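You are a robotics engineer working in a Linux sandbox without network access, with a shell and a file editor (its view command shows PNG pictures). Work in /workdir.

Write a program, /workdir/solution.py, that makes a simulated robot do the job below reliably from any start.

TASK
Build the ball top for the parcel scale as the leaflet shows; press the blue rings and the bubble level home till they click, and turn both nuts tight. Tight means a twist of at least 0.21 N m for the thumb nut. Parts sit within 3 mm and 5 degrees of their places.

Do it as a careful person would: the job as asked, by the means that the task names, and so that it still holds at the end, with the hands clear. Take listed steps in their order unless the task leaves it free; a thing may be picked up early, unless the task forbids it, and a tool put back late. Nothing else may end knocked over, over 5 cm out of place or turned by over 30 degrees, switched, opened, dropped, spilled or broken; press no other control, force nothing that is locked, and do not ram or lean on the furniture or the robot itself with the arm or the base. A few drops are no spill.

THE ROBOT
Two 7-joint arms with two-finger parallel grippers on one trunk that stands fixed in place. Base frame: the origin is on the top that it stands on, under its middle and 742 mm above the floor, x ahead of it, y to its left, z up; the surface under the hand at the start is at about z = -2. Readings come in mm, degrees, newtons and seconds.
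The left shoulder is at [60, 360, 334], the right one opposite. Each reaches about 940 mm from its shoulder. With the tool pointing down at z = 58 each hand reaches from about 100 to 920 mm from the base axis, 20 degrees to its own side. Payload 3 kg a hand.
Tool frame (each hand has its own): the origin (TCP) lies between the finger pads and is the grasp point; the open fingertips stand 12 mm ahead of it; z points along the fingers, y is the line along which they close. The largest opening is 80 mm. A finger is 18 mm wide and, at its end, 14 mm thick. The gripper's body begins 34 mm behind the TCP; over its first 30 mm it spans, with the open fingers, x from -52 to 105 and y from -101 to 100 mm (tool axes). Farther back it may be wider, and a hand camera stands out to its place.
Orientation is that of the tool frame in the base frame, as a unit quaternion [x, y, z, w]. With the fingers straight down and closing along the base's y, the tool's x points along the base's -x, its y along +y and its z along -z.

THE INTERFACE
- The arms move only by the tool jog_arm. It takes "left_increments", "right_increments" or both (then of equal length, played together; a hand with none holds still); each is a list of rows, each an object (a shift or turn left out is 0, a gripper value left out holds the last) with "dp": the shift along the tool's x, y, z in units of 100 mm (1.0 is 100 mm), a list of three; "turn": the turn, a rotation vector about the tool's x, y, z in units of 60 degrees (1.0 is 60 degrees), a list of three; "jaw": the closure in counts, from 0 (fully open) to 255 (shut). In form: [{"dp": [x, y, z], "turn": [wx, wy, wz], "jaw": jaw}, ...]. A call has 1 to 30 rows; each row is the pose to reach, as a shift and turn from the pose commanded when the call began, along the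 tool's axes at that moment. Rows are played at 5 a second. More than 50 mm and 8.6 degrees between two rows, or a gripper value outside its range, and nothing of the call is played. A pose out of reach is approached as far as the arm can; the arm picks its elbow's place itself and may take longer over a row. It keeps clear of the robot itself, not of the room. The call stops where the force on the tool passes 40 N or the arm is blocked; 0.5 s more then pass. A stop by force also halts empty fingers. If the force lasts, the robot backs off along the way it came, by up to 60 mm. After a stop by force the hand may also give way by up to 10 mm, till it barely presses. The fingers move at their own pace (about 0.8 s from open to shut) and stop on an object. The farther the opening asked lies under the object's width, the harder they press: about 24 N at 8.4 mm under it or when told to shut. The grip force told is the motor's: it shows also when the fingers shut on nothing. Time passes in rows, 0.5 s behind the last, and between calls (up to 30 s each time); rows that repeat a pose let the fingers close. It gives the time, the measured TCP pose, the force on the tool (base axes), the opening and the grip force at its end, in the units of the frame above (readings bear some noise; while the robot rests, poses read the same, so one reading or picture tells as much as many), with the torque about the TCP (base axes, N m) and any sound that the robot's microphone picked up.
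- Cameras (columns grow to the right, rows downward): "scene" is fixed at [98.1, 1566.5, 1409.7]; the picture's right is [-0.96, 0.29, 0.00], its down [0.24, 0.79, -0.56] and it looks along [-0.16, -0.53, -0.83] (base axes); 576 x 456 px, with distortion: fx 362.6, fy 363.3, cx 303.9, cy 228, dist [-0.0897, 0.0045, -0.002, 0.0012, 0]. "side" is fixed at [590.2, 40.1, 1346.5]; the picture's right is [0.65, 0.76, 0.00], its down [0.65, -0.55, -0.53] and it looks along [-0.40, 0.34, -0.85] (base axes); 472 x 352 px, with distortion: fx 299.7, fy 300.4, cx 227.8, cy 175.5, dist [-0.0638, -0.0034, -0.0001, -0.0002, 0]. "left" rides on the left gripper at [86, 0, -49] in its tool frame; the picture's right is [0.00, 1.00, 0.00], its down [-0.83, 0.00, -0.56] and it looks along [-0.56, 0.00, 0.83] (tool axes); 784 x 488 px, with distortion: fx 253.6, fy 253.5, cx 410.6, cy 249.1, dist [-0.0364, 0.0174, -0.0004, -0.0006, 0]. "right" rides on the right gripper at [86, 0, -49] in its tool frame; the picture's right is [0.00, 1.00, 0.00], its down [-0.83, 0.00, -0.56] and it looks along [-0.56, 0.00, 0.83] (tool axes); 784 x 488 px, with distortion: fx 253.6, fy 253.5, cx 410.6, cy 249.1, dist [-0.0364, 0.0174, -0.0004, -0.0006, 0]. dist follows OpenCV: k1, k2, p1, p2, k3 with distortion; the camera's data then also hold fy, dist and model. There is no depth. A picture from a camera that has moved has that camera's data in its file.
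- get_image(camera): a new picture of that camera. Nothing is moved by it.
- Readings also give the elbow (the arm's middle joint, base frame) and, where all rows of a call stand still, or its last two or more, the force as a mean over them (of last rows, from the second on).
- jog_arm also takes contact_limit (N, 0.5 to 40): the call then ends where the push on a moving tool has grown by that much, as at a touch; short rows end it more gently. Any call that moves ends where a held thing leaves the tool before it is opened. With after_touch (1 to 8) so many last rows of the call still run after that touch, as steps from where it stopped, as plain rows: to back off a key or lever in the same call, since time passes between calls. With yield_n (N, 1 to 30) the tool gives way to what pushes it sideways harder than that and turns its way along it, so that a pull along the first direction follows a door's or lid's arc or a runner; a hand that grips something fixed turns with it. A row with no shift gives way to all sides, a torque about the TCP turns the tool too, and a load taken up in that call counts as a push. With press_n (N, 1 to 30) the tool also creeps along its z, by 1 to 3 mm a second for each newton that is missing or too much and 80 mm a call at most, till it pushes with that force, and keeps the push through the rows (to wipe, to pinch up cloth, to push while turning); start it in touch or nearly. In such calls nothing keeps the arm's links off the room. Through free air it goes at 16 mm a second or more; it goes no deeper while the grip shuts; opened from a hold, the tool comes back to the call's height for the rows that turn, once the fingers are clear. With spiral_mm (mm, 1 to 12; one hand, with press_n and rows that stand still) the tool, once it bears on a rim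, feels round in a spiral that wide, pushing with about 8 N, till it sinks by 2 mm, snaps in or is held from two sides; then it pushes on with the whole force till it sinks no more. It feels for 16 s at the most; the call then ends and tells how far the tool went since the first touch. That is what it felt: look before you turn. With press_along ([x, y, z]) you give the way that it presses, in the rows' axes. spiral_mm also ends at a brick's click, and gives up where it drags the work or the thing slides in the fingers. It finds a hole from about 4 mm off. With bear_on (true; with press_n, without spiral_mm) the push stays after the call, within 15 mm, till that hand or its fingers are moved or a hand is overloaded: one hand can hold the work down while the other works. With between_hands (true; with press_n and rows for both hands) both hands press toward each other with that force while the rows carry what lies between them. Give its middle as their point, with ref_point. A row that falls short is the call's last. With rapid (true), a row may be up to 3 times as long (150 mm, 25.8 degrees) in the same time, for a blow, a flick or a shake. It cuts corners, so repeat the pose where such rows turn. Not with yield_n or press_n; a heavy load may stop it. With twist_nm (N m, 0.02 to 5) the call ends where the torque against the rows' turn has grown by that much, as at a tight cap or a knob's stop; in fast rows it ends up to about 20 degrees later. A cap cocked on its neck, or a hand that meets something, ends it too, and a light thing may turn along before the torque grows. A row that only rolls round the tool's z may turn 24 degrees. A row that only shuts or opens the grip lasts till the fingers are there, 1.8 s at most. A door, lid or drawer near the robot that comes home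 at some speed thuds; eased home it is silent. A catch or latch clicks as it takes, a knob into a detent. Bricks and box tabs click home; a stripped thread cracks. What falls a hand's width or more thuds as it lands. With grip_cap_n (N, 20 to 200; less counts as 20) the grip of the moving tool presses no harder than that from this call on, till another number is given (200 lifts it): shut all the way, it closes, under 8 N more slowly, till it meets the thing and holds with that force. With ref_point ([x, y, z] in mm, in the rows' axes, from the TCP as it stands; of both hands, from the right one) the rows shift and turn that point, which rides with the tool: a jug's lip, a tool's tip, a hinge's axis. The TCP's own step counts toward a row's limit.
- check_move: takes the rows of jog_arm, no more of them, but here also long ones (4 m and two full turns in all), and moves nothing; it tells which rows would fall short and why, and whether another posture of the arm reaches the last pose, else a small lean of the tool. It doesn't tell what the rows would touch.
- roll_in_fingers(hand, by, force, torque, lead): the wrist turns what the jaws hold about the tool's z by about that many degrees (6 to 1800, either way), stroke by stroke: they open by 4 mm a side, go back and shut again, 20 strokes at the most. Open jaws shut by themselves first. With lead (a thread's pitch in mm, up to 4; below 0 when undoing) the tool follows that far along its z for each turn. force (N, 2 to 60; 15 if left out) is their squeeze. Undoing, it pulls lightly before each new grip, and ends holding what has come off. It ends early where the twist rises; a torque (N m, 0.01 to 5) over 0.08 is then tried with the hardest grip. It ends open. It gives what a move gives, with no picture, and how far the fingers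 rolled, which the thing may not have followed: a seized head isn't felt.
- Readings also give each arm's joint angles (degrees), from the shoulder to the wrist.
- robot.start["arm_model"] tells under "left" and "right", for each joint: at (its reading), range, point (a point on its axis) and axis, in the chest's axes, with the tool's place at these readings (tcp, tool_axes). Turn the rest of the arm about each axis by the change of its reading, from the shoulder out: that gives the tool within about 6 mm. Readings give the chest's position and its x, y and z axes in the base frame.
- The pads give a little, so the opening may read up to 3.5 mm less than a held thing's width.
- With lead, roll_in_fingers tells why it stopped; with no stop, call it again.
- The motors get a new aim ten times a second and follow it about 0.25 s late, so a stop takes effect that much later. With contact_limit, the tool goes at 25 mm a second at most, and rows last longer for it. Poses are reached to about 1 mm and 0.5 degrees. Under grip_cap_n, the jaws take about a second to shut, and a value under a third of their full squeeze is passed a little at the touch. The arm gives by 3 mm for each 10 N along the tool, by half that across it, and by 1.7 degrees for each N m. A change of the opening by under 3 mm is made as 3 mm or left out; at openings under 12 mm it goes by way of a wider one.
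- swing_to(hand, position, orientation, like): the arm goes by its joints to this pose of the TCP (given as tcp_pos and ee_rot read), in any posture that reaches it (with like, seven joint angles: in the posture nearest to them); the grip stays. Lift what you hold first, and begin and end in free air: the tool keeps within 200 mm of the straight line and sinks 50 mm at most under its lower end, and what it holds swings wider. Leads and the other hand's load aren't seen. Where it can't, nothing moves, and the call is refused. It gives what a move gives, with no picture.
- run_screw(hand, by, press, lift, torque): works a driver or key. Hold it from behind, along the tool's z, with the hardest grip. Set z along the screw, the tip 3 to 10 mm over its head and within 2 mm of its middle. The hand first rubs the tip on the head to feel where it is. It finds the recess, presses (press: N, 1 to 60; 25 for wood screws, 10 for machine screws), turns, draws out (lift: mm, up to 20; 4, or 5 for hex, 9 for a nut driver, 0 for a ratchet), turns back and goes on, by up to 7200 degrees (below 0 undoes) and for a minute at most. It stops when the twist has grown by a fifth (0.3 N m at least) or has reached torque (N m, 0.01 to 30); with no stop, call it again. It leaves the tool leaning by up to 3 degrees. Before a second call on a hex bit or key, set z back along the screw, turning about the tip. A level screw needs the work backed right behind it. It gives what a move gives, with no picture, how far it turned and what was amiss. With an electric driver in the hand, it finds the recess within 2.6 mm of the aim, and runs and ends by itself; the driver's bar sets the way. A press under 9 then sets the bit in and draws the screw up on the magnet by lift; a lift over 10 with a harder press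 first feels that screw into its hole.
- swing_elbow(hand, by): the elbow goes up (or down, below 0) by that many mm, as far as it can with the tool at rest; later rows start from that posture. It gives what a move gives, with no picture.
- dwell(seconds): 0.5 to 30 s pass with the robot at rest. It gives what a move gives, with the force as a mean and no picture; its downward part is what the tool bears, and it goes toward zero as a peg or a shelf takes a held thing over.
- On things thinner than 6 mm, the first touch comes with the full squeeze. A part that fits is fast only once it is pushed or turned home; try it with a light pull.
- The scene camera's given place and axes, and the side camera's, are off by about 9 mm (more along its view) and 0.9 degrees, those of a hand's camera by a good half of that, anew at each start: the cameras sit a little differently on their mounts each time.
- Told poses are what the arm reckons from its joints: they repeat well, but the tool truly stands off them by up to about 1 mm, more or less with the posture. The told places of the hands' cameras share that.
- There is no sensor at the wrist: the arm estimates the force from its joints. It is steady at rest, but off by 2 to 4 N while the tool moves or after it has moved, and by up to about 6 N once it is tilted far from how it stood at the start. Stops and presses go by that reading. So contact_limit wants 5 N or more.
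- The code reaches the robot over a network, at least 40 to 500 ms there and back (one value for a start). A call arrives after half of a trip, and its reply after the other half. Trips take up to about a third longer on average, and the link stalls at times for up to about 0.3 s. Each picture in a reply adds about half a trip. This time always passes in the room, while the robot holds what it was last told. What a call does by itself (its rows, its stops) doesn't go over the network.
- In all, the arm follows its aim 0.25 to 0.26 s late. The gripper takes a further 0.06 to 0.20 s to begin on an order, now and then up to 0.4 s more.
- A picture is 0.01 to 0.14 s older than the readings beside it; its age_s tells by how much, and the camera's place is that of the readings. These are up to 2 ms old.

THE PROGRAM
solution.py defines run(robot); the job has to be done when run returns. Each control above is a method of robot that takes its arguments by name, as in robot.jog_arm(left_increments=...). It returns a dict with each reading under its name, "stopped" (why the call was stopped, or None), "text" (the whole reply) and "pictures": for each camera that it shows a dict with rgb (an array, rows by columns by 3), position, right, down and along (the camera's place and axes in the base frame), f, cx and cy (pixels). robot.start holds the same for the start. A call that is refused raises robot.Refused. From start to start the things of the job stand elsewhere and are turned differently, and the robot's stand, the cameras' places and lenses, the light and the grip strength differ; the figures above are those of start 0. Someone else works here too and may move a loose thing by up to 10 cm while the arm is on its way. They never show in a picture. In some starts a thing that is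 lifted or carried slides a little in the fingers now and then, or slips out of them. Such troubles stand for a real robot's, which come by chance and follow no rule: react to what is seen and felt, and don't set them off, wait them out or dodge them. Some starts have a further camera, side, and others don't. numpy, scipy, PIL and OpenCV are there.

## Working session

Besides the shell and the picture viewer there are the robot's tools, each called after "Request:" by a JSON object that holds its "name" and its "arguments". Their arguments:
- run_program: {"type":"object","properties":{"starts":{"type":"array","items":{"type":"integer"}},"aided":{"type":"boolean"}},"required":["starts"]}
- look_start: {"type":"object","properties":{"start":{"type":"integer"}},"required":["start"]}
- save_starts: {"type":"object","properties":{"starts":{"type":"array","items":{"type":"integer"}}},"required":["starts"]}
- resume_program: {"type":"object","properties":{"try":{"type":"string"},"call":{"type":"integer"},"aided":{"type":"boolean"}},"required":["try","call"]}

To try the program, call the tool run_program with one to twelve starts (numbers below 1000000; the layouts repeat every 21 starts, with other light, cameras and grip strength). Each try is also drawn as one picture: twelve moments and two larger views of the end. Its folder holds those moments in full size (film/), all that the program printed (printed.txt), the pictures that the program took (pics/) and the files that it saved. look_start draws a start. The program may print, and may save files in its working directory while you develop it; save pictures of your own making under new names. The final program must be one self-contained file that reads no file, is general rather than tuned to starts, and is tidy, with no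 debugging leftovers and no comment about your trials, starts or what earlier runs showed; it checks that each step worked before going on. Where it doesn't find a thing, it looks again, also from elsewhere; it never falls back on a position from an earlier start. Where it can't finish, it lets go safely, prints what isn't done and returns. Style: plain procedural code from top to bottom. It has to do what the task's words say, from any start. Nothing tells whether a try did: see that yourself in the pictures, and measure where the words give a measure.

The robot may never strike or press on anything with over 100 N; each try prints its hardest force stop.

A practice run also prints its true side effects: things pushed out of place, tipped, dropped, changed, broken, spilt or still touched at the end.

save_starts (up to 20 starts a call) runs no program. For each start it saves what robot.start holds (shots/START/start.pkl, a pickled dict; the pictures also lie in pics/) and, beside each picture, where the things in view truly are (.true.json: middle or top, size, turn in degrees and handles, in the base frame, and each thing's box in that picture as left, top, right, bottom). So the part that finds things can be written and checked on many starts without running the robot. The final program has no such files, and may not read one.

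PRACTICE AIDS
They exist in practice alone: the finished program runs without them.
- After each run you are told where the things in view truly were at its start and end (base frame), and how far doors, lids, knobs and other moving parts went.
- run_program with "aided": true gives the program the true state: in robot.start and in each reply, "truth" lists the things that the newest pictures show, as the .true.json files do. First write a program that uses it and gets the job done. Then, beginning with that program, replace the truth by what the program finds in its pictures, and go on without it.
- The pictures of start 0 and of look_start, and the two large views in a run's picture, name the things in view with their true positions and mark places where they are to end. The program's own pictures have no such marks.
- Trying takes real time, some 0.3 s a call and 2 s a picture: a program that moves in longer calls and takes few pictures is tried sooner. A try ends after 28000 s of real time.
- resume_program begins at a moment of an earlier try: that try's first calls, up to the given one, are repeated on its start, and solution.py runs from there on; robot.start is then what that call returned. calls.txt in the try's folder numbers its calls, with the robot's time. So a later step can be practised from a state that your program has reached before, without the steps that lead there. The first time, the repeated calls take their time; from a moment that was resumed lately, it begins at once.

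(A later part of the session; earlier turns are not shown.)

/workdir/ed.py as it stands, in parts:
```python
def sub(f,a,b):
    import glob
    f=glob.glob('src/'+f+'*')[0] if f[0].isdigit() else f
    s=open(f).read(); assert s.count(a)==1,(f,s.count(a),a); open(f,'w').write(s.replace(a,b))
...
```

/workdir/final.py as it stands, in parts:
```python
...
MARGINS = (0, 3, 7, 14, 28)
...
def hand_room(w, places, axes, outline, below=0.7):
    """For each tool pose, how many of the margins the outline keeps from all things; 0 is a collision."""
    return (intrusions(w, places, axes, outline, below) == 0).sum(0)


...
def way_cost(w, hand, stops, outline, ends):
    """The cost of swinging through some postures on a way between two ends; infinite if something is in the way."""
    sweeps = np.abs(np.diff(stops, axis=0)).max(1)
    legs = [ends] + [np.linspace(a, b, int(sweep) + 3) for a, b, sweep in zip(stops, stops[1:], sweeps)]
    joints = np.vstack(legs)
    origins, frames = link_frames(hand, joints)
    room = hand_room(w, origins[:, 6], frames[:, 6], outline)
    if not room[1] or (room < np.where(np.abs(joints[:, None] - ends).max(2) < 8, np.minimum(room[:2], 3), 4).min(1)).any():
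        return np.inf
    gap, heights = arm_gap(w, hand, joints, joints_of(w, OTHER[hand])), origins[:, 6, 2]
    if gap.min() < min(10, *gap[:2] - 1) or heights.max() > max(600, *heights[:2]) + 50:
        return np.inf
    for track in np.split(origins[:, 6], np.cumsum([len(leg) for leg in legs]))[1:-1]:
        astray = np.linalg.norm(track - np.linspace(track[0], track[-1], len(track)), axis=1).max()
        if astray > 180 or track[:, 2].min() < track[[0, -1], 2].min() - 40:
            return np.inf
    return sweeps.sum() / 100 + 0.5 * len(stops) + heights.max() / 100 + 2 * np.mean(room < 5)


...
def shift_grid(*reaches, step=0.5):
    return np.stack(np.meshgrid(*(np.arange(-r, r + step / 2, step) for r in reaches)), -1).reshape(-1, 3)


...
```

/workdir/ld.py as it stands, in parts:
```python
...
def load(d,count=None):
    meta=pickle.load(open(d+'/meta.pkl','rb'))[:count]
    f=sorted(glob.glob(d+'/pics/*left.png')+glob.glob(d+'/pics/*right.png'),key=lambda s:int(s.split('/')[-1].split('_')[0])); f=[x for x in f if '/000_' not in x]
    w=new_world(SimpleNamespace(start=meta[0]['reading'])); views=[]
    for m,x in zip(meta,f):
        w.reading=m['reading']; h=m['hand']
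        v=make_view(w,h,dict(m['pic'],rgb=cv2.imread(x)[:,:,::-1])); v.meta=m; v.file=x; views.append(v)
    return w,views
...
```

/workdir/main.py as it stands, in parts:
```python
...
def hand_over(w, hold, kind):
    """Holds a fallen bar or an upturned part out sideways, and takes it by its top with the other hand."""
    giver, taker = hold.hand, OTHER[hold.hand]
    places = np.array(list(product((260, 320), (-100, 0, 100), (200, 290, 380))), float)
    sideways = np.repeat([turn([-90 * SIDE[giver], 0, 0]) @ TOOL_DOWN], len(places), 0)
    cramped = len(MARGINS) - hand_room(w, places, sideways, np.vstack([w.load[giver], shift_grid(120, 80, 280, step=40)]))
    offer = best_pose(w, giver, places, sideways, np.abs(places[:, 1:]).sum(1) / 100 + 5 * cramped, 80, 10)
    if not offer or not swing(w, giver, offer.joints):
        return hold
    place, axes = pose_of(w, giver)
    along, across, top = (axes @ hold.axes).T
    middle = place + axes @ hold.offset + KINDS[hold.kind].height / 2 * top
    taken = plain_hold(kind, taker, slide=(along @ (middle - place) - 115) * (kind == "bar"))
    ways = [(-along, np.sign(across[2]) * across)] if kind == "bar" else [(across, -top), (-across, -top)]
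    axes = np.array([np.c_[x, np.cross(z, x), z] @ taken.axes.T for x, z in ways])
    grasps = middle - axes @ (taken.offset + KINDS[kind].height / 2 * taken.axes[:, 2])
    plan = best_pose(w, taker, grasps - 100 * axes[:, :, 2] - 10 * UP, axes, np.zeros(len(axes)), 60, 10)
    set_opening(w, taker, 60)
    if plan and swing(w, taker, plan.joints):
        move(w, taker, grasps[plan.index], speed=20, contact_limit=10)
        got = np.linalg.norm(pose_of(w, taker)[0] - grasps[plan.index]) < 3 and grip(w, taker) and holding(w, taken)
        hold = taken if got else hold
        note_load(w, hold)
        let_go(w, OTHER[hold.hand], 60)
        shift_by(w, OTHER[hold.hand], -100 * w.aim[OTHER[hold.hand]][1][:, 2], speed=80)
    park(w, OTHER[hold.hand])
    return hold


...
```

```bash
cd /workdir && cat src/80_place.py src/85_shift.py src/90_run.py
```

```text
# ---------------------------------------------------------------- setting in

def see_held(w, hold, view):
    """Measures anew how the part lies in the fingers, where it may have slid, and masks it in the picture.

    A ball's outline is too faint to tell its distance, so it is only looked for across the line of sight.
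    """
    expected, bar = held_pose(hold, view.tool), hold.kind == "bar"
    shifts = shift_grid(5, 0.5, 8) @ turn([0, 0, expected[3]]).T
    if hold.kind == "ball":
        shifts = shift_grid(0, 0, 5)[:, 2:] * unit(np.cross(view.tool[0] - camera_pose(view)[0], view.tool[1][:, 1]))
    pose, fit = likeliest_shift(hold.kind, [view], expected, shifts, 0.5 if hold.kind == "ball" else 3)
    if fit > 0.2:
        if hold.kind != "ball":
            pose = fit_part(hold.kind, [view], pose, (2, 1, 2, 0.01 + 0.3 * bar, 0.01 + bar), (3 + 3 * bar, 2))[0]
        vars(hold).update(vars(make_hold(hold.kind, hold.hand, pose, view.tool)))
        note_load(w, hold)
    w.robot.note("   held", hold.kind, round(fit, 2), (pose - expected)[:3] @ pose_axes(expected), (pose - expected)[3:])
    ahead = w.load[hold.hand][w.load[hold.hand][:, 0] < CAMERA_IN_TOOL[0] + 30]
    corners = project(view, view.tool[0] + ahead @ view.tool[1].T).clip(-2000, 3000)
    cv2.fillConvexPoly(view.clear, cv2.convexHull(np.rint(corners).astype(np.int32)), 0)


def track_platter(w, views):
    """Measures the platter's pose anew, also if someone has moved it; gives how far it has moved, or None."""
    pose, share = fit_platter(w, views, w.platter, (3, 3, 1, 2, 0.001))
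    w.robot.note("   platter", round(share, 2), pose[:4] - w.platter[:4])
    if share < (0.4 if np.abs(pose[:4] - w.platter[:4]).max() < 2 else 0.55):
        pose = spot_platter(w, views[0], 0.6, 3)
        if pose is None:
            return None
    moved = np.abs(pose[:4] - w.platter[:4]).max()
    w.platter, w.bench = pose, pose[2] - PLATTER_TOP
    if moved > 3:
        note_obstacles(w)
    return moved


def bring_over(w, hold, spot):
    """Carries a part to just above its spot and lines it up by eye; tells whether that worked."""
    hand, entry = hold.hand, KINDS[hold.kind].entry
    for _ in range(3):
        plan = plan_setting(w, hold, spot)
        if not plan or not swing(w, hand, plan.joints):
            return False
        for go, height in ((move, 18), (steer, 10), (steer, 4)):
            if height > 4:
                view = take_picture(w, hand)
                see_held(w, hold, view)
                moved = track_platter(w, [view])
                if moved is None:
                    return False
                if moved > 8:
                    break
            place, axes = tool_for(hold, on_platter(w, spot, entry + height), w.platter[3] + plan.yaw)
            if not go(w, hand, place, axes, speed=3 * height + 10) or not holding(w, hold):
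                return False
        else:
            w.robot.note("   off", (held_pose(hold, pose_of(w, hand))[:3] - on_platter(w, spot, entry)) @ pose_axes(held_pose(hold, pose_of(w, hand))))
            return True
    return False


def push_till_click(w, hand):
    """Pushes down from a touch, harder each time, with no more travel than the arm's give and the click take up."""
    for force in (12, 20, 30):
        if not w.clicked:
            feel_down(w, hand, 2.5 + 0.25 * force, speed=5, force=force)
    return w.clicked


def lower(w, hold, lowest):
    """Lowers a held part, on past passing touches, till its base is that low or it rests; gives how low it got."""
    for _ in range(4):
        before = base_height(w, hold)
        if before < lowest + 1 or feel_down(w, hold.hand, before - lowest) or base_height(w, hold) > before - 1.5:
            break
    w.robot.note("   base", round(base_height(w, hold), 1))
    return base_height(w, hold)


def insert(w, hold):
    """Lowers a lined-up part into its place, feeling for the way in where it catches; tells whether it went in."""
    lowest = release_height(hold)
    inside = lowest + (8 if hold.kind == "nut" else 4)
    for reach in (3, 4, None):
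        if lower(w, hold, lowest) < inside or w.clicked:
            return holding(w, hold)
        if not reach or hold.kind == "ball" or not holding(w, hold):
            break
        play(w, hold.hand, [{}] * 8, press_n=4, spiral_mm=reach, press_along=(-hold.axes[:, 2]).tolist())
        if base_height(w, hold) < inside + 1.4 * (hold.kind == "nut"):
            return holding(w, hold)
    return False


def press_home(w, hand, kind, spot):
    """Presses on a ring or the level with the fingertips; tells whether it clicked."""
    axes = tool_axes(heading(-w.aim[hand][1][:, 0]))
    top = on_platter(w, spot, KINDS[kind].seat + KINDS[kind].height + FINGERTIP)
    move(w, hand, top + 16 * UP, axes, speed=60)
    set_opening(w, hand, 25 if kind == "ring" else 0)
    steer(w, hand, top + 8 * UP, axes, speed=30)
    feel_down(w, hand, 12, speed=5)
    push_till_click(w, hand)
    w.robot.note("   fingertips", w.clicked, pose_of(w, hand)[0] - top)
    move(w, hand, top + HOVER * UP, axes, speed=100)
    return w.clicked


def roll_room(w, hand):
    """How far the tool can roll about its axis from here, backward and forward."""
    (place, axes), room = w.aim[hand], []
    for way in (-1, 1):
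        joints, angle = joints_of(w, hand), 0
        while angle < 360:
            rolled = axes @ turn([0, 0, way * (angle + 10)])
            joints, reached = solve_joints(hand, joints, place, rolled, 4)
            spare = np.minimum(joints - JOINT_RANGE[0], JOINT_RANGE[1] - joints)[0]
            if (not reached or (spare < [3, 3, 3, 2, 3, 3, 20]).any()
                    or arm_gap(w, hand, joints, joints_of(w, OTHER[hand]), JOG_MARGIN) < 7
                    or hand_room(w, place[None], rolled[None], hand_outline(NUT_OPENING)[FINGER_POINTS:]) < 2):
                break
            angle += 10
        room.append(angle)
    return room


def roll(w, hand, angle, step=22.0, sink=0.0, **options):
    """Rolls the tool about its axis, clockwise from above, by a step a row."""
    count = min(int(abs(angle) / step) + 1, 30)
    return play(w, hand, [{"dp": [0, 0, sink * k / count / 100], "turn": [0, 0, angle * k / count / 60]}
                          for k in range(1, count + 1)], **options)


def start_thread(w, hold, angle):
    """Turns a nut about its own axis, however it lies in the fingers, with a light push."""
    turns = np.linspace(0, -angle * hold.axes[:, 2], int(angle / 8) + 2)[1:]
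    shifts = [hold.offset - turn(vector) @ hold.offset - hold.axes[:, 2] for vector in turns]
    play(w, hold.hand, [{"dp": (shift / 100).tolist(), "turn": (vector / 60).tolist()}
                        for shift, vector in zip(shifts, turns)], twist_nm=0.4)


def stroke(w, hand, angle, step, limit):
    """Grips the nut, turns it and lets go; tells whether it resisted with the limit or let the fingers slip."""
    grip(w, hand)
    roll(w, hand, angle, step, twist_nm=limit)
    resisted, loaded = "torque grew" in w.reading["text"], w.reading[hand + "_moment"][2]
    set_opening(w, hand, NUT_OPENING)
    w.robot.note("   stroke", angle, resisted, round(loaded - w.reading[hand + "_moment"][2], 2))
    return resisted or abs(loaded - w.reading[hand + "_moment"][2]) > 1.2 * TIGHT


def tighten(w, hold):
    """Runs a nut down its stud stroke by stroke till it is tight; tells whether it is."""
    hand, nut = hold.hand, KINDS["nut"]
    home = np.append(held_pose(hold, pose_of(w, hand))[:2], w.bench + nut.seat + nut.grip)
    turned = min(roll_room(w, hand)[1], 160)
    start_thread(w, hold, turned)
    set_opening(w, hand, NUT_OPENING)
    while turned < 11 * 360:
        move(w, hand, home + max(5 - turned / 360, -0.5) * UP, tool_axes(heading(-w.aim[hand][1][:, 0])))
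        roll(w, hand, -(roll_room(w, hand)[0] // 30 * 30 or 20))
        angle = max(roll_room(w, hand)[1], 20)
        if stroke(w, hand, angle, 22, 1.4 * TIGHT) and turned > 3.5 * 360:
            roll(w, hand, -min(roll_room(w, hand)[0], 60))
            if stroke(w, hand, 30, 3, 1.7 * TIGHT):
                return True
        turned += angle
    return False


def bulge(view, pose):
    """By how much the middle of a ball's place outshines what is round it; the flat floor of an empty cup doesn't."""
    chart = make_chart(pose, 10, 0.5)
    grey, distance = flatten(view, chart, pose[2] + GLINT_HEIGHT)[0].mean(2), np.hypot(*(chart.points - pose[:2]).T)
    return grey[distance < 6].max() / (np.percentile(grey[(distance > 7.5) & (distance < 9)], 90) + 1) - 1


def in_place(w, kind, spot, views):
    """Whether the pictures show a part of that kind on its spot."""
    pose = seat_pose(w, kind, spot)
    if not views:
        return False
    if kind == "ball":
        score = np.median([bulge(view, pose) for view in views])
    elif kind == "bar":
        score = likeliest_shift(kind, views, pose, shift_grid(2, 2, 0), 3)[1]
    else:
        score = max(part_score(kind, views, make_chart(pose, 30, 1.25), pose[2] + rise)[20:29, 20:29].max()
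                    for rise in ((0, 4, 8) if kind == "nut" else (0,)))
    w.robot.note("   check", kind, spot, round(score, 2))
    return score > 0.42


def set_in(w, hold, spot):
    """Puts a held part in its place, makes it fast and lets go; tells whether that felt and looks right."""
    hand, kind, w.clicked = hold.hand, KINDS[hold.kind], False
    if not bring_over(w, hold, spot):
        return False
    done = insert(w, hold)
    if done:
        w.robot.note("   in", (held_pose(hold, pose_of(w, hand))[:3] - on_platter(w, spot, 0)) @ pose_axes(held_pose(hold, pose_of(w, hand))))
        if hold.kind in CLICKING:
            done = push_till_click(w, hand)
        if hold.kind == "nut":
            done = tighten(w, hold)
        let_go(w, hand, kind.width + 9)
    shift_by(w, hand, (kind.entry + HOVER - base_height(w, hold)) * UP, speed=100 if done else 50)
    if not done:
        return False
    view = take_picture(w, hand)
    track_platter(w, [view])
    return w.clicked or in_place(w, hold.kind, spot, [view])


def make_fast(w, kind, spot):
    """Presses home or tightens a part that already lies on its spot; tells whether it is fast."""
    if kind != "nut" and (kind not in CLICKING or w.clicked):
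        return True
    plan = plain_setting(w, kind, spot)
    if not plan or not approach(w, plan):
        return False
    track_platter(w, [take_picture(w, plan.hand)])
    if kind in CLICKING:
        return press_home(w, plan.hand, kind, spot)
    move(w, plan.hand, plan.place + 7 * UP, speed=16, contact_limit=8)
    grip(w, plan.hand)
    tight = holding(w, plan.hold) and tighten(w, plan.hold)
    let_go(w, plan.hand, NUT_OPENING)
    withdraw(w, plan)
    return tight


# ---------------------------------------------------------------- making room round the platter

def awkwardness(w, shifts):
    """For each shift of the platter, by how much its spots lie out of easy reach and its studs too near the robot."""
    spots = np.array([on_platter(w, spot)[:2] for spot in STUDS + [BAR_SPOT] + CUP_HOLES])[:, None] + shifts
    radii = np.array([np.linalg.norm(spots - shoulder(hand)[:2], axis=2) for hand in SIDE])
    crowding = np.maximum(250 - radii.min(0), 185 - np.linalg.norm(spots, axis=2))[:3]
    return np.maximum(335 - radii, radii - 770).min(0).clip(0).sum(0) + 2 * crowding.clip(0).sum(0)


def swept(w, points, shift, margin):
    """Which of the points on the bench the platter passes over in a straight shift."""
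    return np.any([platter_footprint(w, points - step, margin) for step in np.linspace(0, shift, 25)[1:]], 0)


def in_the_way(w, shift):
    return [part for part in w.parts
            if swept(w, (part.pose[:3] + part_outline(part.kind) @ pose_axes(part.pose).T)[:, :2], shift, 6).any()]


def plan_shift(w):
    """The shift of the platter that is most worth its trouble; it may be none at all."""
    shifts = make_chart(np.zeros(2), 320, 10).points.reshape(-1, 2)
    costs = awkwardness(w, shifts) + np.linalg.norm(shifts, axis=1) / 10
    barred = map_points()[(w.room > 0) | (np.abs(map_points() @ w.wall[0] - w.front + 30) < CELL)]
    barred = barred[platter_footprint(w, barred, 340) & ~platter_footprint(w, barred, 10)]
    least, best = awkwardness(w, np.zeros((1, 2)))[0] - 60, np.zeros(2)
    for k in np.argsort(costs):
        if costs[k] < least and not swept(w, barred, shifts[k], 8).any():
            cost = costs[k] + sum(25 if part.kind in ("ball", "bar") else 12 for part in in_the_way(w, shifts[k]))
            if cost < least:
                least, best = cost, shifts[k]
    return best


def slide_plans(w, shift):
    """The ways in which a hand, with its fingers in two of the holes, can take the platter through a shift."""
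    for hand, pair, way, pitch in product(SIDE, HANDLES, (1, -1), (0, 12, -12, 24, -24)):
        first, second = (on_platter(w, spot, PLATTER_TOP + 20) for spot in pair[::way])
        axes = tool_axes(heading(second - first) + 90, pitch)[None]
        place = (first + second) / 2 - axes[:, :, 2] * [4, 4, 0]
        cost = abs(pitch) / 6 + sum(cramp(w, place + share * shift, axes, WEB_OPENING) for share in (0.5, 1))
        plan = best_pose(w, hand, place, axes, cost, WEB_OPENING, HOVER)
        if plan:
            joints = plan.joints[None]
            for _ in range(4):
                joints, cost = rate_postures(w, hand, joints, np.linspace(0, shift / 4, 5)[1:], 1)
                plan.cost += cost[0] / 2
            if plan.cost < COLLISION:
                yield plan


def slide_platter(w, shift):
    """Puts the fingers into two holes of the platter and slides it over the bench."""
    plan = min(slide_plans(w, shift), key=lambda option: option.cost, default=None)
    if not plan or not approach(w, plan):
        return
    hand, before = plan.hand, w.platter[:3]
    moved = track_platter(w, [take_picture(w, hand)])
    if moved is None or moved > 4:
        return
    steer(w, hand, plan.place + w.platter[:3] - before, plan.axes, speed=60)
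    if feel_down(w, hand, 20, speed=6, force=10) and grip(w, hand) > 55:
        start = pose_of(w, hand)[0]
        shift_by(w, hand, shift, speed=40)
        w.platter[:2] += (pose_of(w, hand)[0] - start)[:2]
    let_go(w, hand, plan.opening)
    shift_by(w, hand, LIFT * UP, speed=60)
    track_platter(w, [take_picture(w, hand)])
    note_obstacles(w)


# ---------------------------------------------------------------- the job

def new_world(robot):
    w = SimpleNamespace(robot=robot, reading=robot.start, bench=-4.0, random=np.random.default_rng(0),
                        mount={hand: np.zeros(6) for hand in SIDE}, load={hand: np.zeros((0, 3)) for hand in SIDE},
                        clicked=False, built=[], parts=[], misses=[], wall=None, rest_inward=0,
                        tall=np.zeros(MAP_SHAPE, np.float32), reserved=np.zeros(MAP_SHAPE, bool))
    w.aim = {hand: pose_of(w, hand) for hand in SIDE}
    w.dead_ends = {hand: [] for hand in SIDE}
    w.bracket = {hand: told_bracket(w, hand) for hand in SIDE}
    return w


def take_stock(w):
    """Surveys the bench, and takes the platter and the parts out of the room's map, since they will move."""
    list_parts(w, survey(w), w.platter, 540)
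    points = map_points()
    w.front = min(pose[:2] @ w.wall[0] for pose in [w.platter] + [part.pose for part in w.parts])
    covered = np.any([platter_footprint(w, points, 10)] + [footprint(p.kind, p.pose, points, 8) for p in w.parts], 0)
    w.room[((w.room < 3.5) | covered) & (w.tall == 0) & (w.room < WALL_HEIGHT)] = 0
    count, labels = cv2.connectedComponents(np.uint8(w.room > 0))
    sizes = np.bincount(labels[grow(np.uint8(covered), 24) == 0], minlength=count)
    w.room[(sizes[labels] < 4) & (w.room < 45)] = 0
    note_obstacles(w)


def look_about(w, middle, reach=260.0):
    """Finds the platter and the loose parts round a place anew; gives the pictures."""
    hand, bearing = w.main, heading(middle[:3] - shoulder(w.main))
    use_hand(w, hand)
    set_opening(w, hand, 80)
    views = [look_at(w, hand, middle, 290, bearing + yaw, slant)
             for yaw, slant in ((0, 4), (-70, 22), (-25, 26), (25, 26), (70, 22))]
    views = list(filter(None, views))
    if views:
        track_platter(w, views)
        list_parts(w, views, middle, reach)
        note_obstacles(w)
    w.robot.note("   looked about", len(views), [k for k in KINDS if missing(w, k)], [(p.kind, *p.pose[:3].round().tolist(), round(float(p.score), 2)) for p in w.parts if p.score < 0.7 or p.pose[2] > 10])
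    return views


def choose_part(w, kind, spot):
    """The grasp of the part of a kind that is easiest to get, or None; the resting arm may have to turn for it."""
    best, parts = None, sorted((part for part in w.parts if part.kind.endswith(kind)), key=lambda part: -part.score)
    for bearing in (0, 45, None):
        w.rest_inward = bearing
        for part in parts if bearing is None or plain_setting(w, kind, spot) else ():
            grasp = None if best and best.cost < 5 else choose_grasp(w, part, spot)
            if grasp:
                grasp.cost += 10 * misses(w, part)
                best = grasp if not best or grasp.cost < best.cost else best
        if best:
            break
    return best


def search_bench(w):
    """Finds the platter and all the loose parts anew."""
    use_hand(w, w.main)
    set_opening(w, w.main, 80)
    views = look_closely(w)
    if views:
        track_platter(w, views[3:] + views[:3])
        list_parts(w, views, w.platter, 680)
        note_obstacles(w)
    w.robot.note("   looked everywhere", len(views), [k for k in KINDS if missing(w, k)], [(p.kind, *p.pose[:3].round().tolist(), round(float(p.score), 2)) for p in w.parts if p.score < 0.7 or p.pose[2] > 10])


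def fetch(w, grasp, spot):
    """Picks up a part and sets it in, or else puts it where it is easier to take; tells whether it is in."""
    kind = grasp.part.kind.split()[-1]
    w.robot.note("STEP", grasp.part.kind.replace("fallen ", "F"), spot, grasp.part.pose[:3], grasp.hand, round(grasp.cost, 1), grasp.direct, grasp.opening, "pitch", round(np.degrees(np.arcsin(grasp.axes[2, 0]))), *grasp.dbg)
    if not approach(w, grasp):
        return False
    hold = pick_up(w, grasp.part, grasp)
    w.misses.append(grasp.part.pose[:3])
    if hold and grasp.direct and set_in(w, hold, spot):
        return True
    if hold and hold.kind != kind:
        hold = right_cup(w, hold) if hold.kind == "fallen cup" else hand_over(w, hold, kind)
    if hold and holding(w, hold):
        setting = plain_setting(w, kind, spot)
        if any(holding(w, hold) and put_down(w, hold, setting.hand if setting else w.main) for _ in range(3)):
            if grasp.direct:
                look_about(w, w.platter)
            return False
        if holding(w, hold):
            raise Unfinished(f"there is no way on with the {kind}")
    w.robot.note("FAILED")
    released = hold and not len(w.load[hold.hand])
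    w.load = {hand: np.zeros((0, 3)) for hand in SIDE}
    if not released:
        look_about(w, pose_of(w, hold.hand)[0] if hold else grasp.part.pose)
    return False


def make_room(w):
    """Slides the platter to where the hands can get at all its spots, after moving the loose parts out of its way."""
    for _ in range(9):
        shift = plan_shift(w)
        blockers = in_the_way(w, shift)
        w.robot.note("SHIFT", shift, [(p.kind, p.pose[:2].round()) for p in blockers], awkwardness(w, np.array([0 * shift, shift])).round())
        if not shift.any():
            break
        w.reserved = swept(w, map_points(), shift, 45)
        if not blockers:
            slide_platter(w, np.append(shift, 0))
        elif grasp := choose_grasp(w, blockers[0], None):
            fetch(w, grasp, KINDS[blockers[0].kind.split()[-1]].spots[0])
    w.reserved[:] = False


def build_step(w, kind, spot):
    """Gets one part in. While one of its kind is missing, that may lie on this very spot, or anywhere on the bench."""
    w.dead_ends, w.clicked = {hand: [] for hand in SIDE}, False
    for _ in range(10):
        if missing(w, kind) and in_place(w, kind, spot, look_about(w, w.platter)):
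            if make_fast(w, kind, spot):
                return
        else:
            if missing(w, kind):
                search_bench(w)
            grasp = choose_part(w, kind, spot)
            if not grasp and not any(w.dead_ends.values()):
                raise Unfinished(f"no {kind} is in sight and in reach")
            if not grasp:
                w.dead_ends = {hand: [] for hand in SIDE}
            elif fetch(w, grasp, spot):
                return
    raise Unfinished(f"the {kind} wouldn't go in")


def build(w):
    w.robot.save(w)
    make_room(w)
    for kind in KINDS:
        for spot in KINDS[kind].spots:
            if not any(part.kind == kind and part.spot == spot for part in w.built):
                w.robot.save(w)
                build_step(w, kind, spot)
                w.built.append(SimpleNamespace(kind=kind, spot=spot))


def stand_clear(w):
    """Sets down what a hand still holds, right where it is, and takes the arms away."""
    for hand in SIDE:
        if len(w.load[hand]):
            place = w.aim[hand][0]
            feel_down(w, hand, place[2] - w.bench)
            let_go(w, hand, w.reading[hand + "_opening"] + 9)
            move(w, hand, place, speed=80)
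        park(w, hand)


def run(robot):
    w = new_world(robot)
    try:
        take_stock(w)
        build(w)
        print("The ball top is built.")
    except (Unfinished, robot.Refused) as reason:
        lacking = {kind: len(KINDS[kind].spots) - sum(part.kind == kind for part in w.built) for kind in KINDS}
        print(f"Not finished: {reason}. Not fitted:", ", ".join(f"{n} x {kind}" for kind, n in lacking.items() if n))
    stand_clear(w)
```

```bash
cd /workdir && cat sol_dev.py log.py exp.py strip.py ld.py t72.py resume.txt; cat sm.py aq.sh
```

```text
import sys,os; sys.path.insert(0,'/workdir')
import main
from log import Log,restore
def run(robot):
    robot=Log(robot)
    if robot.start['time']>5:
        f=min((l.split() for l in open('/workdir/resume.txt')),key=lambda l:abs(float(l[0])-robot.start['time']))[1]; robot.n=int(f.split('state')[-1][:-2])+(robot.start is not robot._r.start)
        main.told_bracket=lambda w,h:None; main.take_stock=lambda w:(restore(w,f),main.note_obstacles(w))
        mr=main.make_room; main.make_room=lambda w:w.built or mr(w)
        if os.path.exists('/workdir/exp.py'):
            import exp; main.build=exp.build
    main.run(robot)
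"""dev: logging proxy round the robot; saves views with readings"""
import numpy as np, pickle, time
np.set_printoptions(precision=1,suppress=True,linewidth=200)
class Log:
    def __init__(s,robot):
        s._r=robot; s.Refused=robot.Refused; s.start=robot.start
        if 'left_tcp_pos' not in s.start: s.start=robot.dwell(seconds=.5)
        s.last=s.start; s.f=open('log.txt','w'); s.n=0; s.t0=time.time(); s.meta=[]
    def note(s,*a): print(*a,file=s.f,flush=True)
    def save(s,w):
        import zlib
        d={k:v for k,v in w.__dict__.items() if k not in('robot','hand_maps','arm_map')}; d['reading']={k:v for k,v in w.reading.items() if k!='pictures'}
        open(f'state{s.n}.z','wb').write(zlib.compress(pickle.dumps(d),1)); s.note('saved',s.n)
    def __getattr__(s,name):
        def call(**kw):
            s.n+=1
            h=kw.get('hand') or kw.get('camera') or ('left' if 'left_increments' in kw else 'right')
            try: r=getattr(s._r,name)(**kw)
            except s.Refused as e: s.n-=1; s.note(s.n,name,h,'REFUSED',e,np.array(kw.get('position',0)),np.array(kw.get('like',0))); raise
            if name=='get_image':
                p=r['pictures'][h]
                s.meta.append(dict(n=s.n,hand=h,pic={k:v for k,v in p.items() if k!='rgb'},reading={k:v for k,v in s.last.items() if k.startswith(('left_','right_'))},truth=r.get('truth')))
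                pickle.dump(s.meta,open('meta.pkl','wb')); s.note(s.n,'pic',len(s.meta)-1,h)
            elif h+'_tcp_pos' in r:
                s.last=r
                extra=[l.replace('the commanded pose','cp').replace('the force on the tool','F')[:110] for l in r['text'].split('\n') if not l.startswith(('left_','right_','chest','time','head','left joints','right joints','stops so far'))]
                s.note(s.n,f"{r['time']:.0f}s/{time.time()-s.t0:.0f}",name[:5],h[0],*[f'{k[:5]}={v}' for k,v in kw.items() if isinstance(v,(int,float))],np.array(r[h+'_tcp_pos']),'F',np.array(r[h+'_wrist_force']).round().astype(int),'Mz',r[h+'_moment'][2],'op',r[h+'_opening'],'q',np.round(r[h+'_joint angles']).astype(int),
                       ('dq %.0f'%np.abs(np.array(kw['like'])-r[h+'_joint angles']).max()) if 'like' in kw else '',*extra)
            return r
        return call
def restore(w,f,keep=('reading',)):
    import zlib
    w.__dict__.update({k:v for k,v in pickle.loads(zlib.decompress(open(f,'rb').read())).items() if k not in keep})
from main import *
def build(w):
    P={'cup':([294,788],[154.8,121.4]),'nut':([438,238],[455.9,196.3]),'ring':([354,327],[355,295.5])}
    for kind,(a,b) in P.items():
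        part=min(w.parts,key=lambda p:np.linalg.norm(p.pose[:2]-a)); part.pose[:2]=b; P[kind]=part
    note_obstacles(w)
    for kind,part in P.items():
        for pitch in (0,12,-12,24,0):
            note_obstacles(w,part); g=plan_grasp(w,part,'left',pitch); note_obstacles(w)
            if g and approach(w,g):
                if g.lift>LIFT: enter_gap(w,g)
                w.robot.note('EXP',kind,pitch); take_picture(w,'left'); w.dead_ends['left'].append(g.joints); withdraw(w,g)
    # lay the bar on its side
    w.dead_ends['left']=[]
    part=[p for p in w.parts if p.kind=='bar'][0]
    g=choose_grasp(w,part,None); approach(w,g); hold=pick_up(w,part,g); put_down(w,hold,'left'); part=w.parts[-1]
    w.robot.note('EXP bar',part.pose); w.robot.save(w)
    set_opening(w,'left',0)
    across=pose_axes(part.pose)[:,1]; a=w.aim['left'][1]
    move(w,'left',part.pose[:3]+across*32+60*UP,speed=50); move(w,'left',part.pose[:3]+across*32+35*UP,speed=20)
    shift_by(w,'left',-across*40,speed=120); shift_by(w,'left',80*UP); take_picture(w,'left')
"""dev: main.py without its debugging lines -> final.py"""
import re
s=open('main.py').read()
s=s.replace('w.dbg, depth, normal =','_, depth, normal =')
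s='\n'.join(l for l in s.split('\n') if not re.match(r'\s*(w\.robot\.(note|save)\(|best\.dbg\b)',l))
assert 'dbg' not in s and '.note(' not in s
compile(s,'final','exec'); open('final.py','w').write(s)
for i,l in enumerate(s.split('\n'),1):
    if len(l)>120: print(i,len(l),l.strip()[:70])
print(s.count('\n'),'lines')
"""dev: load a run's views"""
import pickle,glob,cv2,numpy as np,time,sys
from main import *
from tr import truth
import main
_s=pickle.load(open('/workdir/shots/0/start.pkl','rb')); _b={h:told_bracket(SimpleNamespace(reading=_s),h) for h in SIDE}; _tb=main.told_bracket
main.told_bracket=lambda w,h: _tb(w,h) if h in (w.reading.get('pictures') or {}) else _b[h]
np.set_printoptions(precision=2,suppress=True,linewidth=170)
def load(d,count=None):
    meta=pickle.load(open(d+'/meta.pkl','rb'))[:count]
    f=sorted(glob.glob(d+'/pics/*left.png')+glob.glob(d+'/pics/*right.png'),key=lambda s:int(s.split('/')[-1].split('_')[0])); f=[x for x in f if '/000_' not in x]
    w=new_world(SimpleNamespace(start=meta[0]['reading'])); views=[]
    for m,x in zip(meta,f):
        w.reading=m['reading']; h=m['hand']
        v=make_view(w,h,dict(m['pic'],rgb=cv2.imread(x)[:,:,::-1])); v.meta=m; v.file=x; views.append(v)
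    return w,views
def show(ims,cols=1,name='a',sc=1):
    ims=[np.clip(i,0,255).astype(np.uint8) for i in ims]; ims=[np.dstack([i]*3) if i.ndim==2 else i for i in ims]
    ims+=[ims[0]*0]*(-len(ims)%cols)
    im=np.vstack([np.hstack(ims[i:i+cols]) for i in range(0,len(ims),cols)])[:,:,::-1]
    cv2.imwrite(f'v/{name}.png',cv2.resize(im,None,fx=sc,fy=sc,interpolation=cv2.INTER_AREA if sc<1 else cv2.INTER_CUBIC))
def ready(d):
    w,V=load(d)
    for v in V:
        w.platter=spot_platter(w,v)
        if w.platter is not None: break
    w.platter=fit_platter(w,V,w.platter,(20,20,20,20,.001),calibrate=True)[0]; w.bench=w.platter[2]-30
    return w,V
def hcol(H): return cv2.applyColorMap(np.clip(np.sqrt(np.maximum(H,0))*13,0,255).astype(np.uint8),cv2.COLORMAP_TURBO)[...,::-1]*(H>0)[...,None]
def roomim(w,H=None,step=2,u=(-300,520),v=750):
    H=w.room if H is None else H
    U,Vv=np.meshgrid(np.arange(u[1],u[0],-step),np.arange(v,-v,-step),indexing='ij')
    P=w.platter[:2]+np.stack([U,Vv],-1)@turn([0,0,w.ahead])[:2,:2].T
    im=hcol(H)
    if 0:
        L=np.zeros(MAP_SHAPE,bool); L[cells(w.dbg[1])]=1; im[L&(H<=0)]=70
    return np.ascontiguousarray(im[cells(P)])
def world(d,fresh=False):
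    "the state after the survey, cached"
    import os
    w,V=load(d,34); n=[i for i,v in enumerate(V) if camera_pose(v)[0][2]<300]; V=V[:n[0]] if n else V; w.reading=V[-1].meta["reading"]
    hi=[v for v in V if camera_pose(v)[0][2]>450]; low=[v for v in V if camera_pose(v)[0][2]<=450]; f=d+'/world.pkl'
    if os.path.exists(f) and not fresh:
        s=pickle.load(open(f,'rb')); w.mount['left'][:]=s.pop('m'); w.__dict__.update(s)
        for v in V: mask_robot(v); mask_tall_things(w,v)
    else:
        measure_mount(V[:1])
        for v in V:
            w.platter=spot_platter(w,v)
            if w.platter is not None: break
        w.ahead=(w.platter[3]+60)%90-60; w.main='left'
        w.platter=fit_platter(w,hi,w.platter,(20,20,20,20,.001),calibrate=True)[0]; print(d,'high',w.platter,w.mount['left'])
        measure_room(w,V); print('    all',w.platter,w.mount['left'],'tall',w.tall.max())
        pickle.dump(dict(m=w.mount['left'],**{k:getattr(w,k) for k in 'platter ahead main bench room tall wall'.split()}),open(f,'wb'))
    return w,low,hi
def state(d,n=None):
    import zlib
    ns=sorted(int(f.split('state')[-1][:-2]) for f in glob.glob(d+'/state*.z')); k=max(x for x in ns if n is None or x<=n)
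    s=pickle.loads(zlib.decompress(open(f'{d}/state{k}.z','rb').read())); w=new_world(SimpleNamespace(start=s['reading'],note=lambda *a:None)); w.__dict__.update(s); return w
_meta={}
def metas(d):
    if d not in _meta:
        f=sorted(glob.glob(d+'/pics/*left.png')+glob.glob(d+'/pics/*right.png'),key=lambda s:int(s.split('/')[-1].split('_')[0])); f=[x for x in f if '/000_' not in x]
        M=pickle.load(open(d+'/meta.pkl','rb')); _meta[d]=list(zip(M,f[len(f)>len(M):]))
    return _meta[d]
def pic(d,i,w=None):
    m,x=metas(d)[i]; w=w or state(d,m['n']-1); w.reading=m['reading']
    v=make_view(w,m['hand'],dict(m['pic'],rgb=cv2.imread(x)[:,:,::-1])); v.meta=m; return w,v
def overlay(v,pts,sc=1,col=(255,0,0),im=None):
    if im is None: im=cv2.resize(np.clip(np.float32(v.rgb)*(.6+.4*v.clear[...,None]),0,255).astype(np.uint8),None,fx=sc,fy=sc,interpolation=cv2.INTER_CUBIC)
    for p in (project(v,pts)+.5)*sc-.5:
        if abs(p).max()<1e4: cv2.circle(im,tuple(np.rint(p*16).astype(int)),16,col,-1,cv2.LINE_AA,4)
    return im
def events(d):
    "(picture index, kind, spot, following note) for the pictures of the steps"
    L=open(d+'/log.txt').read().split('\n'); kind=None
    for i,l in enumerate(L):
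        if l.startswith('STEP'): kind=l.split()[1]; spot=eval(l[l.index('('):l.index(')')+1])
        if ' pic ' in l and kind: yield int(l.split()[2]),kind,spot,(L[i+1].split()+[''])[0]
from t71 import *
pose=np.array([*P['cup'],w.bench,0,0])
U=[(v,pose) for v in V2[:5]+V[1:6]]; R=[(v,p) for k,p,v in C if k=='cup']
rims=[(19,23,-1),(19,23,1),(19,20,1),(16,23,1),(19,12,1),(19,9,1),(15,12,1),(12.75,31.4,-1),(12.75,31.4,1),(15.7,31.9,-1),(15.7,31.9,1),(14.75,2.2,1),(14.75,30,-1)]
def row(v,p):
    KINDS['x']=KINDS['cup']._replace(rims=[(12.75,31.4,0)]); p=likeliest_shift('x',[v],p,shift_grid(1.5,1.5,0),1)[0]; o=[]
    for r in rims:
        KINDS['x']=KINDS['cup']._replace(rims=[r])
        try: o.append(likeliest_shift('x',[v],p,np.zeros((1,3)),3)[1])
        except Exception: o.append(np.nan)
    return o
A=np.array([row(*x) for x in U[:5]]); B=np.array([row(*x) for x in R])
for j,r in enumerate(rims): print(r,A[:,j],np.nanpercentile(B[:,j],[0,10,50,90,100]))
show([cv2.resize(flatten(v,make_chart(p,36,.5),p[2]+32)[0],(128,128))*1.3 for v,p in U+R[:30]],10)
89 /workdir/runs/040_start22/state73.z
"""sm.py NNN... : one-glance summary of runs"""
import sys,glob,re,numpy as np
for a in sys.argv[1:]:
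  for d in sorted(glob.glob(f'runs/{a}*')):
    o=[]; st=[]
    for l in open(d+'/log.txt'):
        t=l.split(); n=t[0]
        if n=='STEP': m=re.search(r'\] (\w)\w+ ([\d.]+) (\w+) \S+ pitch (\S+)',l); o.append('|'+t[1][:2]+('R' if m[1]=='r' else '')+(m[4] if m[4]!='0' else '')+('~' if m[3]=='False' else ''))
        elif n=='FAILED': o.append(f' FAIL@{last}')
        elif n=='check': o.append(f'({t[-1]})' if t[-1][-1]!=')' and float(t[-1])<.6 else '')
        elif n=='looked': o.append(' look'+t[1][0])
        elif n=='fingertips': o.append(' tips'+t[1][0])
        elif n=='stroke':
            st.append(int(t[1]))
            if t[2]=='True' or abs(float(t[3]))>.25: o.append(f' {sum(st)}:{t[2][0]}{t[3]}')
        elif n=='held':
            v=np.array(re.findall(r'-?[\d.]+',l)[1:],float)
            if np.abs(v).max()>2: o.append(f' held{v.round().astype(int)}')
        elif n.isdigit():
            last=n
            if 'left the tool' in l: o.append(f' SLIP@{n}')
            if 'thud' in l: o.append(f' THUD@{n}')
            if 'spira=' in l: o.append('s')
            if 'out of reach' in l: o.append(f' SHORT@{n}')
            if 'passed' in l or 'blocked' in l: o.append(f' HIT@{n}')
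        elif n not in('saved','spotted','platter','seen','off','in','base'): o.append(' '+' '.join(t[:3]))
        if n=='STEP': st=[]
    print(d[5:],re.sub(' +',' ',''.join(o)))
#!/bin/sh
# aq.sh run from to: log with joints
sed -n "/^$2 /,/^$3 /p" runs/$1/log.txt | grep -v "^saved" | sed -e 's/np.[a-z]*64//g' -e 's/ Mz [^ ]*//' -e 's/ [0-9]*s\/[0-9]* / /' -e 's/  */ /g' -e 's/stopped in row \([0-9]*\) ([a-z]* hand):/STOP\1/' -e 's/F changed by as much.*/touch/' -e 's/(the readings are.*//' -e 's/jog_a //' -e 's/\[ /[/g' -e 's/ \]/]/g'| cut -c1-${4:-200}
```

```bash
cd /workdir && cat ed.py t70.py t71.py && python - <<'E'
from ed import *
sub('20','''    if not room[1] or (room < np.where(np.abs(joints[:, None] - ends).max(2) < 8, np.minimum(room[:2], 3), 4).min(1)).any():
''','''    at_ends = np.abs(joints[:, None] - ends).max(2) < 8
    if not room[1] or (room < np.where(at_ends, np.minimum(room[:2], 3), 4).min(1)).any():
''')
sub('70','''    cramped = len(MARGINS) - hand_room(w, places, sideways, np.vstack([w.load[giver], shift_grid(120, 80, 280, step=40)]))
''','''    both_hands = np.vstack([w.load[giver], shift_grid(120, 80, 280, step=40)])
    cramped = len(MARGINS) - hand_room(w, places, sideways, both_hands)
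''')
E
sh build.sh; python strip.py; mv exp.py exp_old.py; cp final.py solution.py
```

```text
def sub(f,a,b):
    import glob
    f=glob.glob('src/'+f+'*')[0] if f[0].isdigit() else f
    s=open(f).read(); assert s.count(a)==1,(f,s.count(a),a); open(f,'w').write(s.replace(a,b))
def fun(f,name,text):
    "replace a whole function"
    import glob,re
    f=glob.glob('src/'+f+'*')[0]; s=open(f).read(); m=re.search(r'^def '+name+r'\(.*?(?=^\n\n\S|\Z)',s,re.S|re.M); assert m,name
    open(f,'w').write(s[:m.start()]+text.lstrip('\n')+s[m.end():] if text else s[:m.start()-2]+s[m.end():])
from ld import *
d='runs/041_start22'; w=state('runs/040_start22',73); ims=[]
P={'cup':[154.8,121.4],'nut':[455.9,196.3],'ring':[355,296.8]}
V=[pic(d,i,w)[1] for i in range(len(metas(d)))]
if __name__=='__main__':
 for k,(kind,p) in enumerate(P.items()):
    pose=np.array([*p,w.bench,0,0]); vs=V[1+6*k:6+6*k]; K='upturned '+kind
    pose=fit_part(K,vs,pose,(4,4,1,.01,.01),(3,2,2))[0]
    print(kind,pose,[likeliest_shift(s,vs,pose,shift_grid(3,3,0),5)[1] for s in (kind,K)],part_score(kind,vs,make_chart(pose,35,1.25),w.bench)[22:35,22:35].max())
    for half in (1,-1):
        R=np.arange(2,21.1,.25); Z=np.arange(0,KINDS[kind].height+1.1,.5); S=np.zeros((len(Z),len(R)))
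        for j,r in enumerate(R):
            for v in vs:
                rim=circle((0,0,0),r,40); rim=rim[half*facing(rim+[[0,0,10],[0,0,0]],eye_of(v,pose))>=(.1 if half>0 else 0)]
                if not len(rim): continue
                pts,tan=placed(rim,pose).transpose(1,0,2)
                if not hasattr(v,'E'): v.E=as_planes(edge_field(np.float32(v.rgb),6.))
                al=unit(project(v,pts+.1*tan)-project(v,pts))@[1j,1]
                S[:,j]+=(sample(v.E,project(v,pts+Z[:,None,None]*UP))*as_planes(-al**2)).sum(2).mean(1)/5
        im=np.zeros((330,400)); a=cv2.resize(S[::-1]*280,None,fx=5,fy=4.9,interpolation=cv2.INTER_NEAREST); im[-len(a):,:a.shape[1]]=a; ims.append(im)
        for z in {'cup':(0,9,12,32),'nut':(0.5,10,16),'ring':(0,2.5,11.5)}[kind]:
            s=S[int(z*2)]; print('  half',half,'z',z,[(float(R[j]),round(float(s[j]),2)) for j in range(1,len(R)-1) if s[j]>.25 and s[j]>=s[j-1:j+2].max()])
from t70 import *
import os
V2=[pic('runs/042_start22',i,w)[1] for i in range(10)]
f='closeups.pkl'
if not os.path.exists(f):
    C=[]
    for d in ['runs/040_start%d'%i for i in (22,23,33,35,39,69)]+['runs/036_start%d'%i for i in (34,36,79)]:
        L=open(d+'/log.txt').read().split('\n'); seen={}
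        for i,l in enumerate(L):
            if l.startswith('STEP'): kind=l.split()[1]; p=np.array(l[l.index('[')+1:l.index(']')].split(),float)
            if 'seen again' in l and kind in('cup','ring','nut') and float(l.split()[3])>.5:
                seen[kind]=seen.get(kind,0)+1
                if seen[kind] in(2,3): continue
                v=pic(d,int(L[i-1].split()[2]))[1]; v.meta=None; v.uncovered=None; C.append((kind,np.r_[p,0,0],v))
    pickle.dump(C,open(f,'wb'))
C=pickle.load(open(f,'rb'))
def both(kind,vs,pose): return [likeliest_shift(s,vs,pose,shift_grid(4,4,0),3)[1] for s in (kind,'upturned '+kind)]
def test(kind,rims):
    KINDS['upturned '+kind]=KINDS['upturned '+kind]._replace(rims=rims); k=list(P).index(kind); pose=np.array([*P[kind],w.bench,0,0])
    U=np.array([both(kind,[v],pose) for v in V2[5*k:5*k+5]+V[1+6*k:6+6*k]]); R=np.array([both(kind,[v],p) for kk,p,v in C if kk==kind])
    print(kind,rims,'\n  upturned fit',U[:,1],'lead',U[:,1]-U[:,0],'\n  upright: fit min',R[:,0].min().round(2),'lead',np.sort(R[:,1]-R[:,0])[[0,len(R)//2,-3,-2,-1]])
if __name__=='__main__':
  test('cup',[(13,32,0),(19,12,1),(19,9,1),(15,12,1)])
  test('cup',[(14,31,-1),(19,12,1),(15,12,1)])
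  test('cup',[(14.75,30,-1),(13.3,32,1),(19,12,1),(15,12,1)])
  test('nut',[(3.75,16,0),(8.5,16,0),(14,.5,1)])
  test('ring',[(16.3,11.5,0),(19.9,11.5,-1),(18.7,.1,1),(11.3,0,-1)])
  test('ring',[(19.9,11.5,-1),(19.3,1,1),(11.3,1,0)])
  test('ring',[(16.8,11.5,0),(19.9,11.5,-1),(11.3,0,-1),(11.3,2.5,1)])
2069 lines
```

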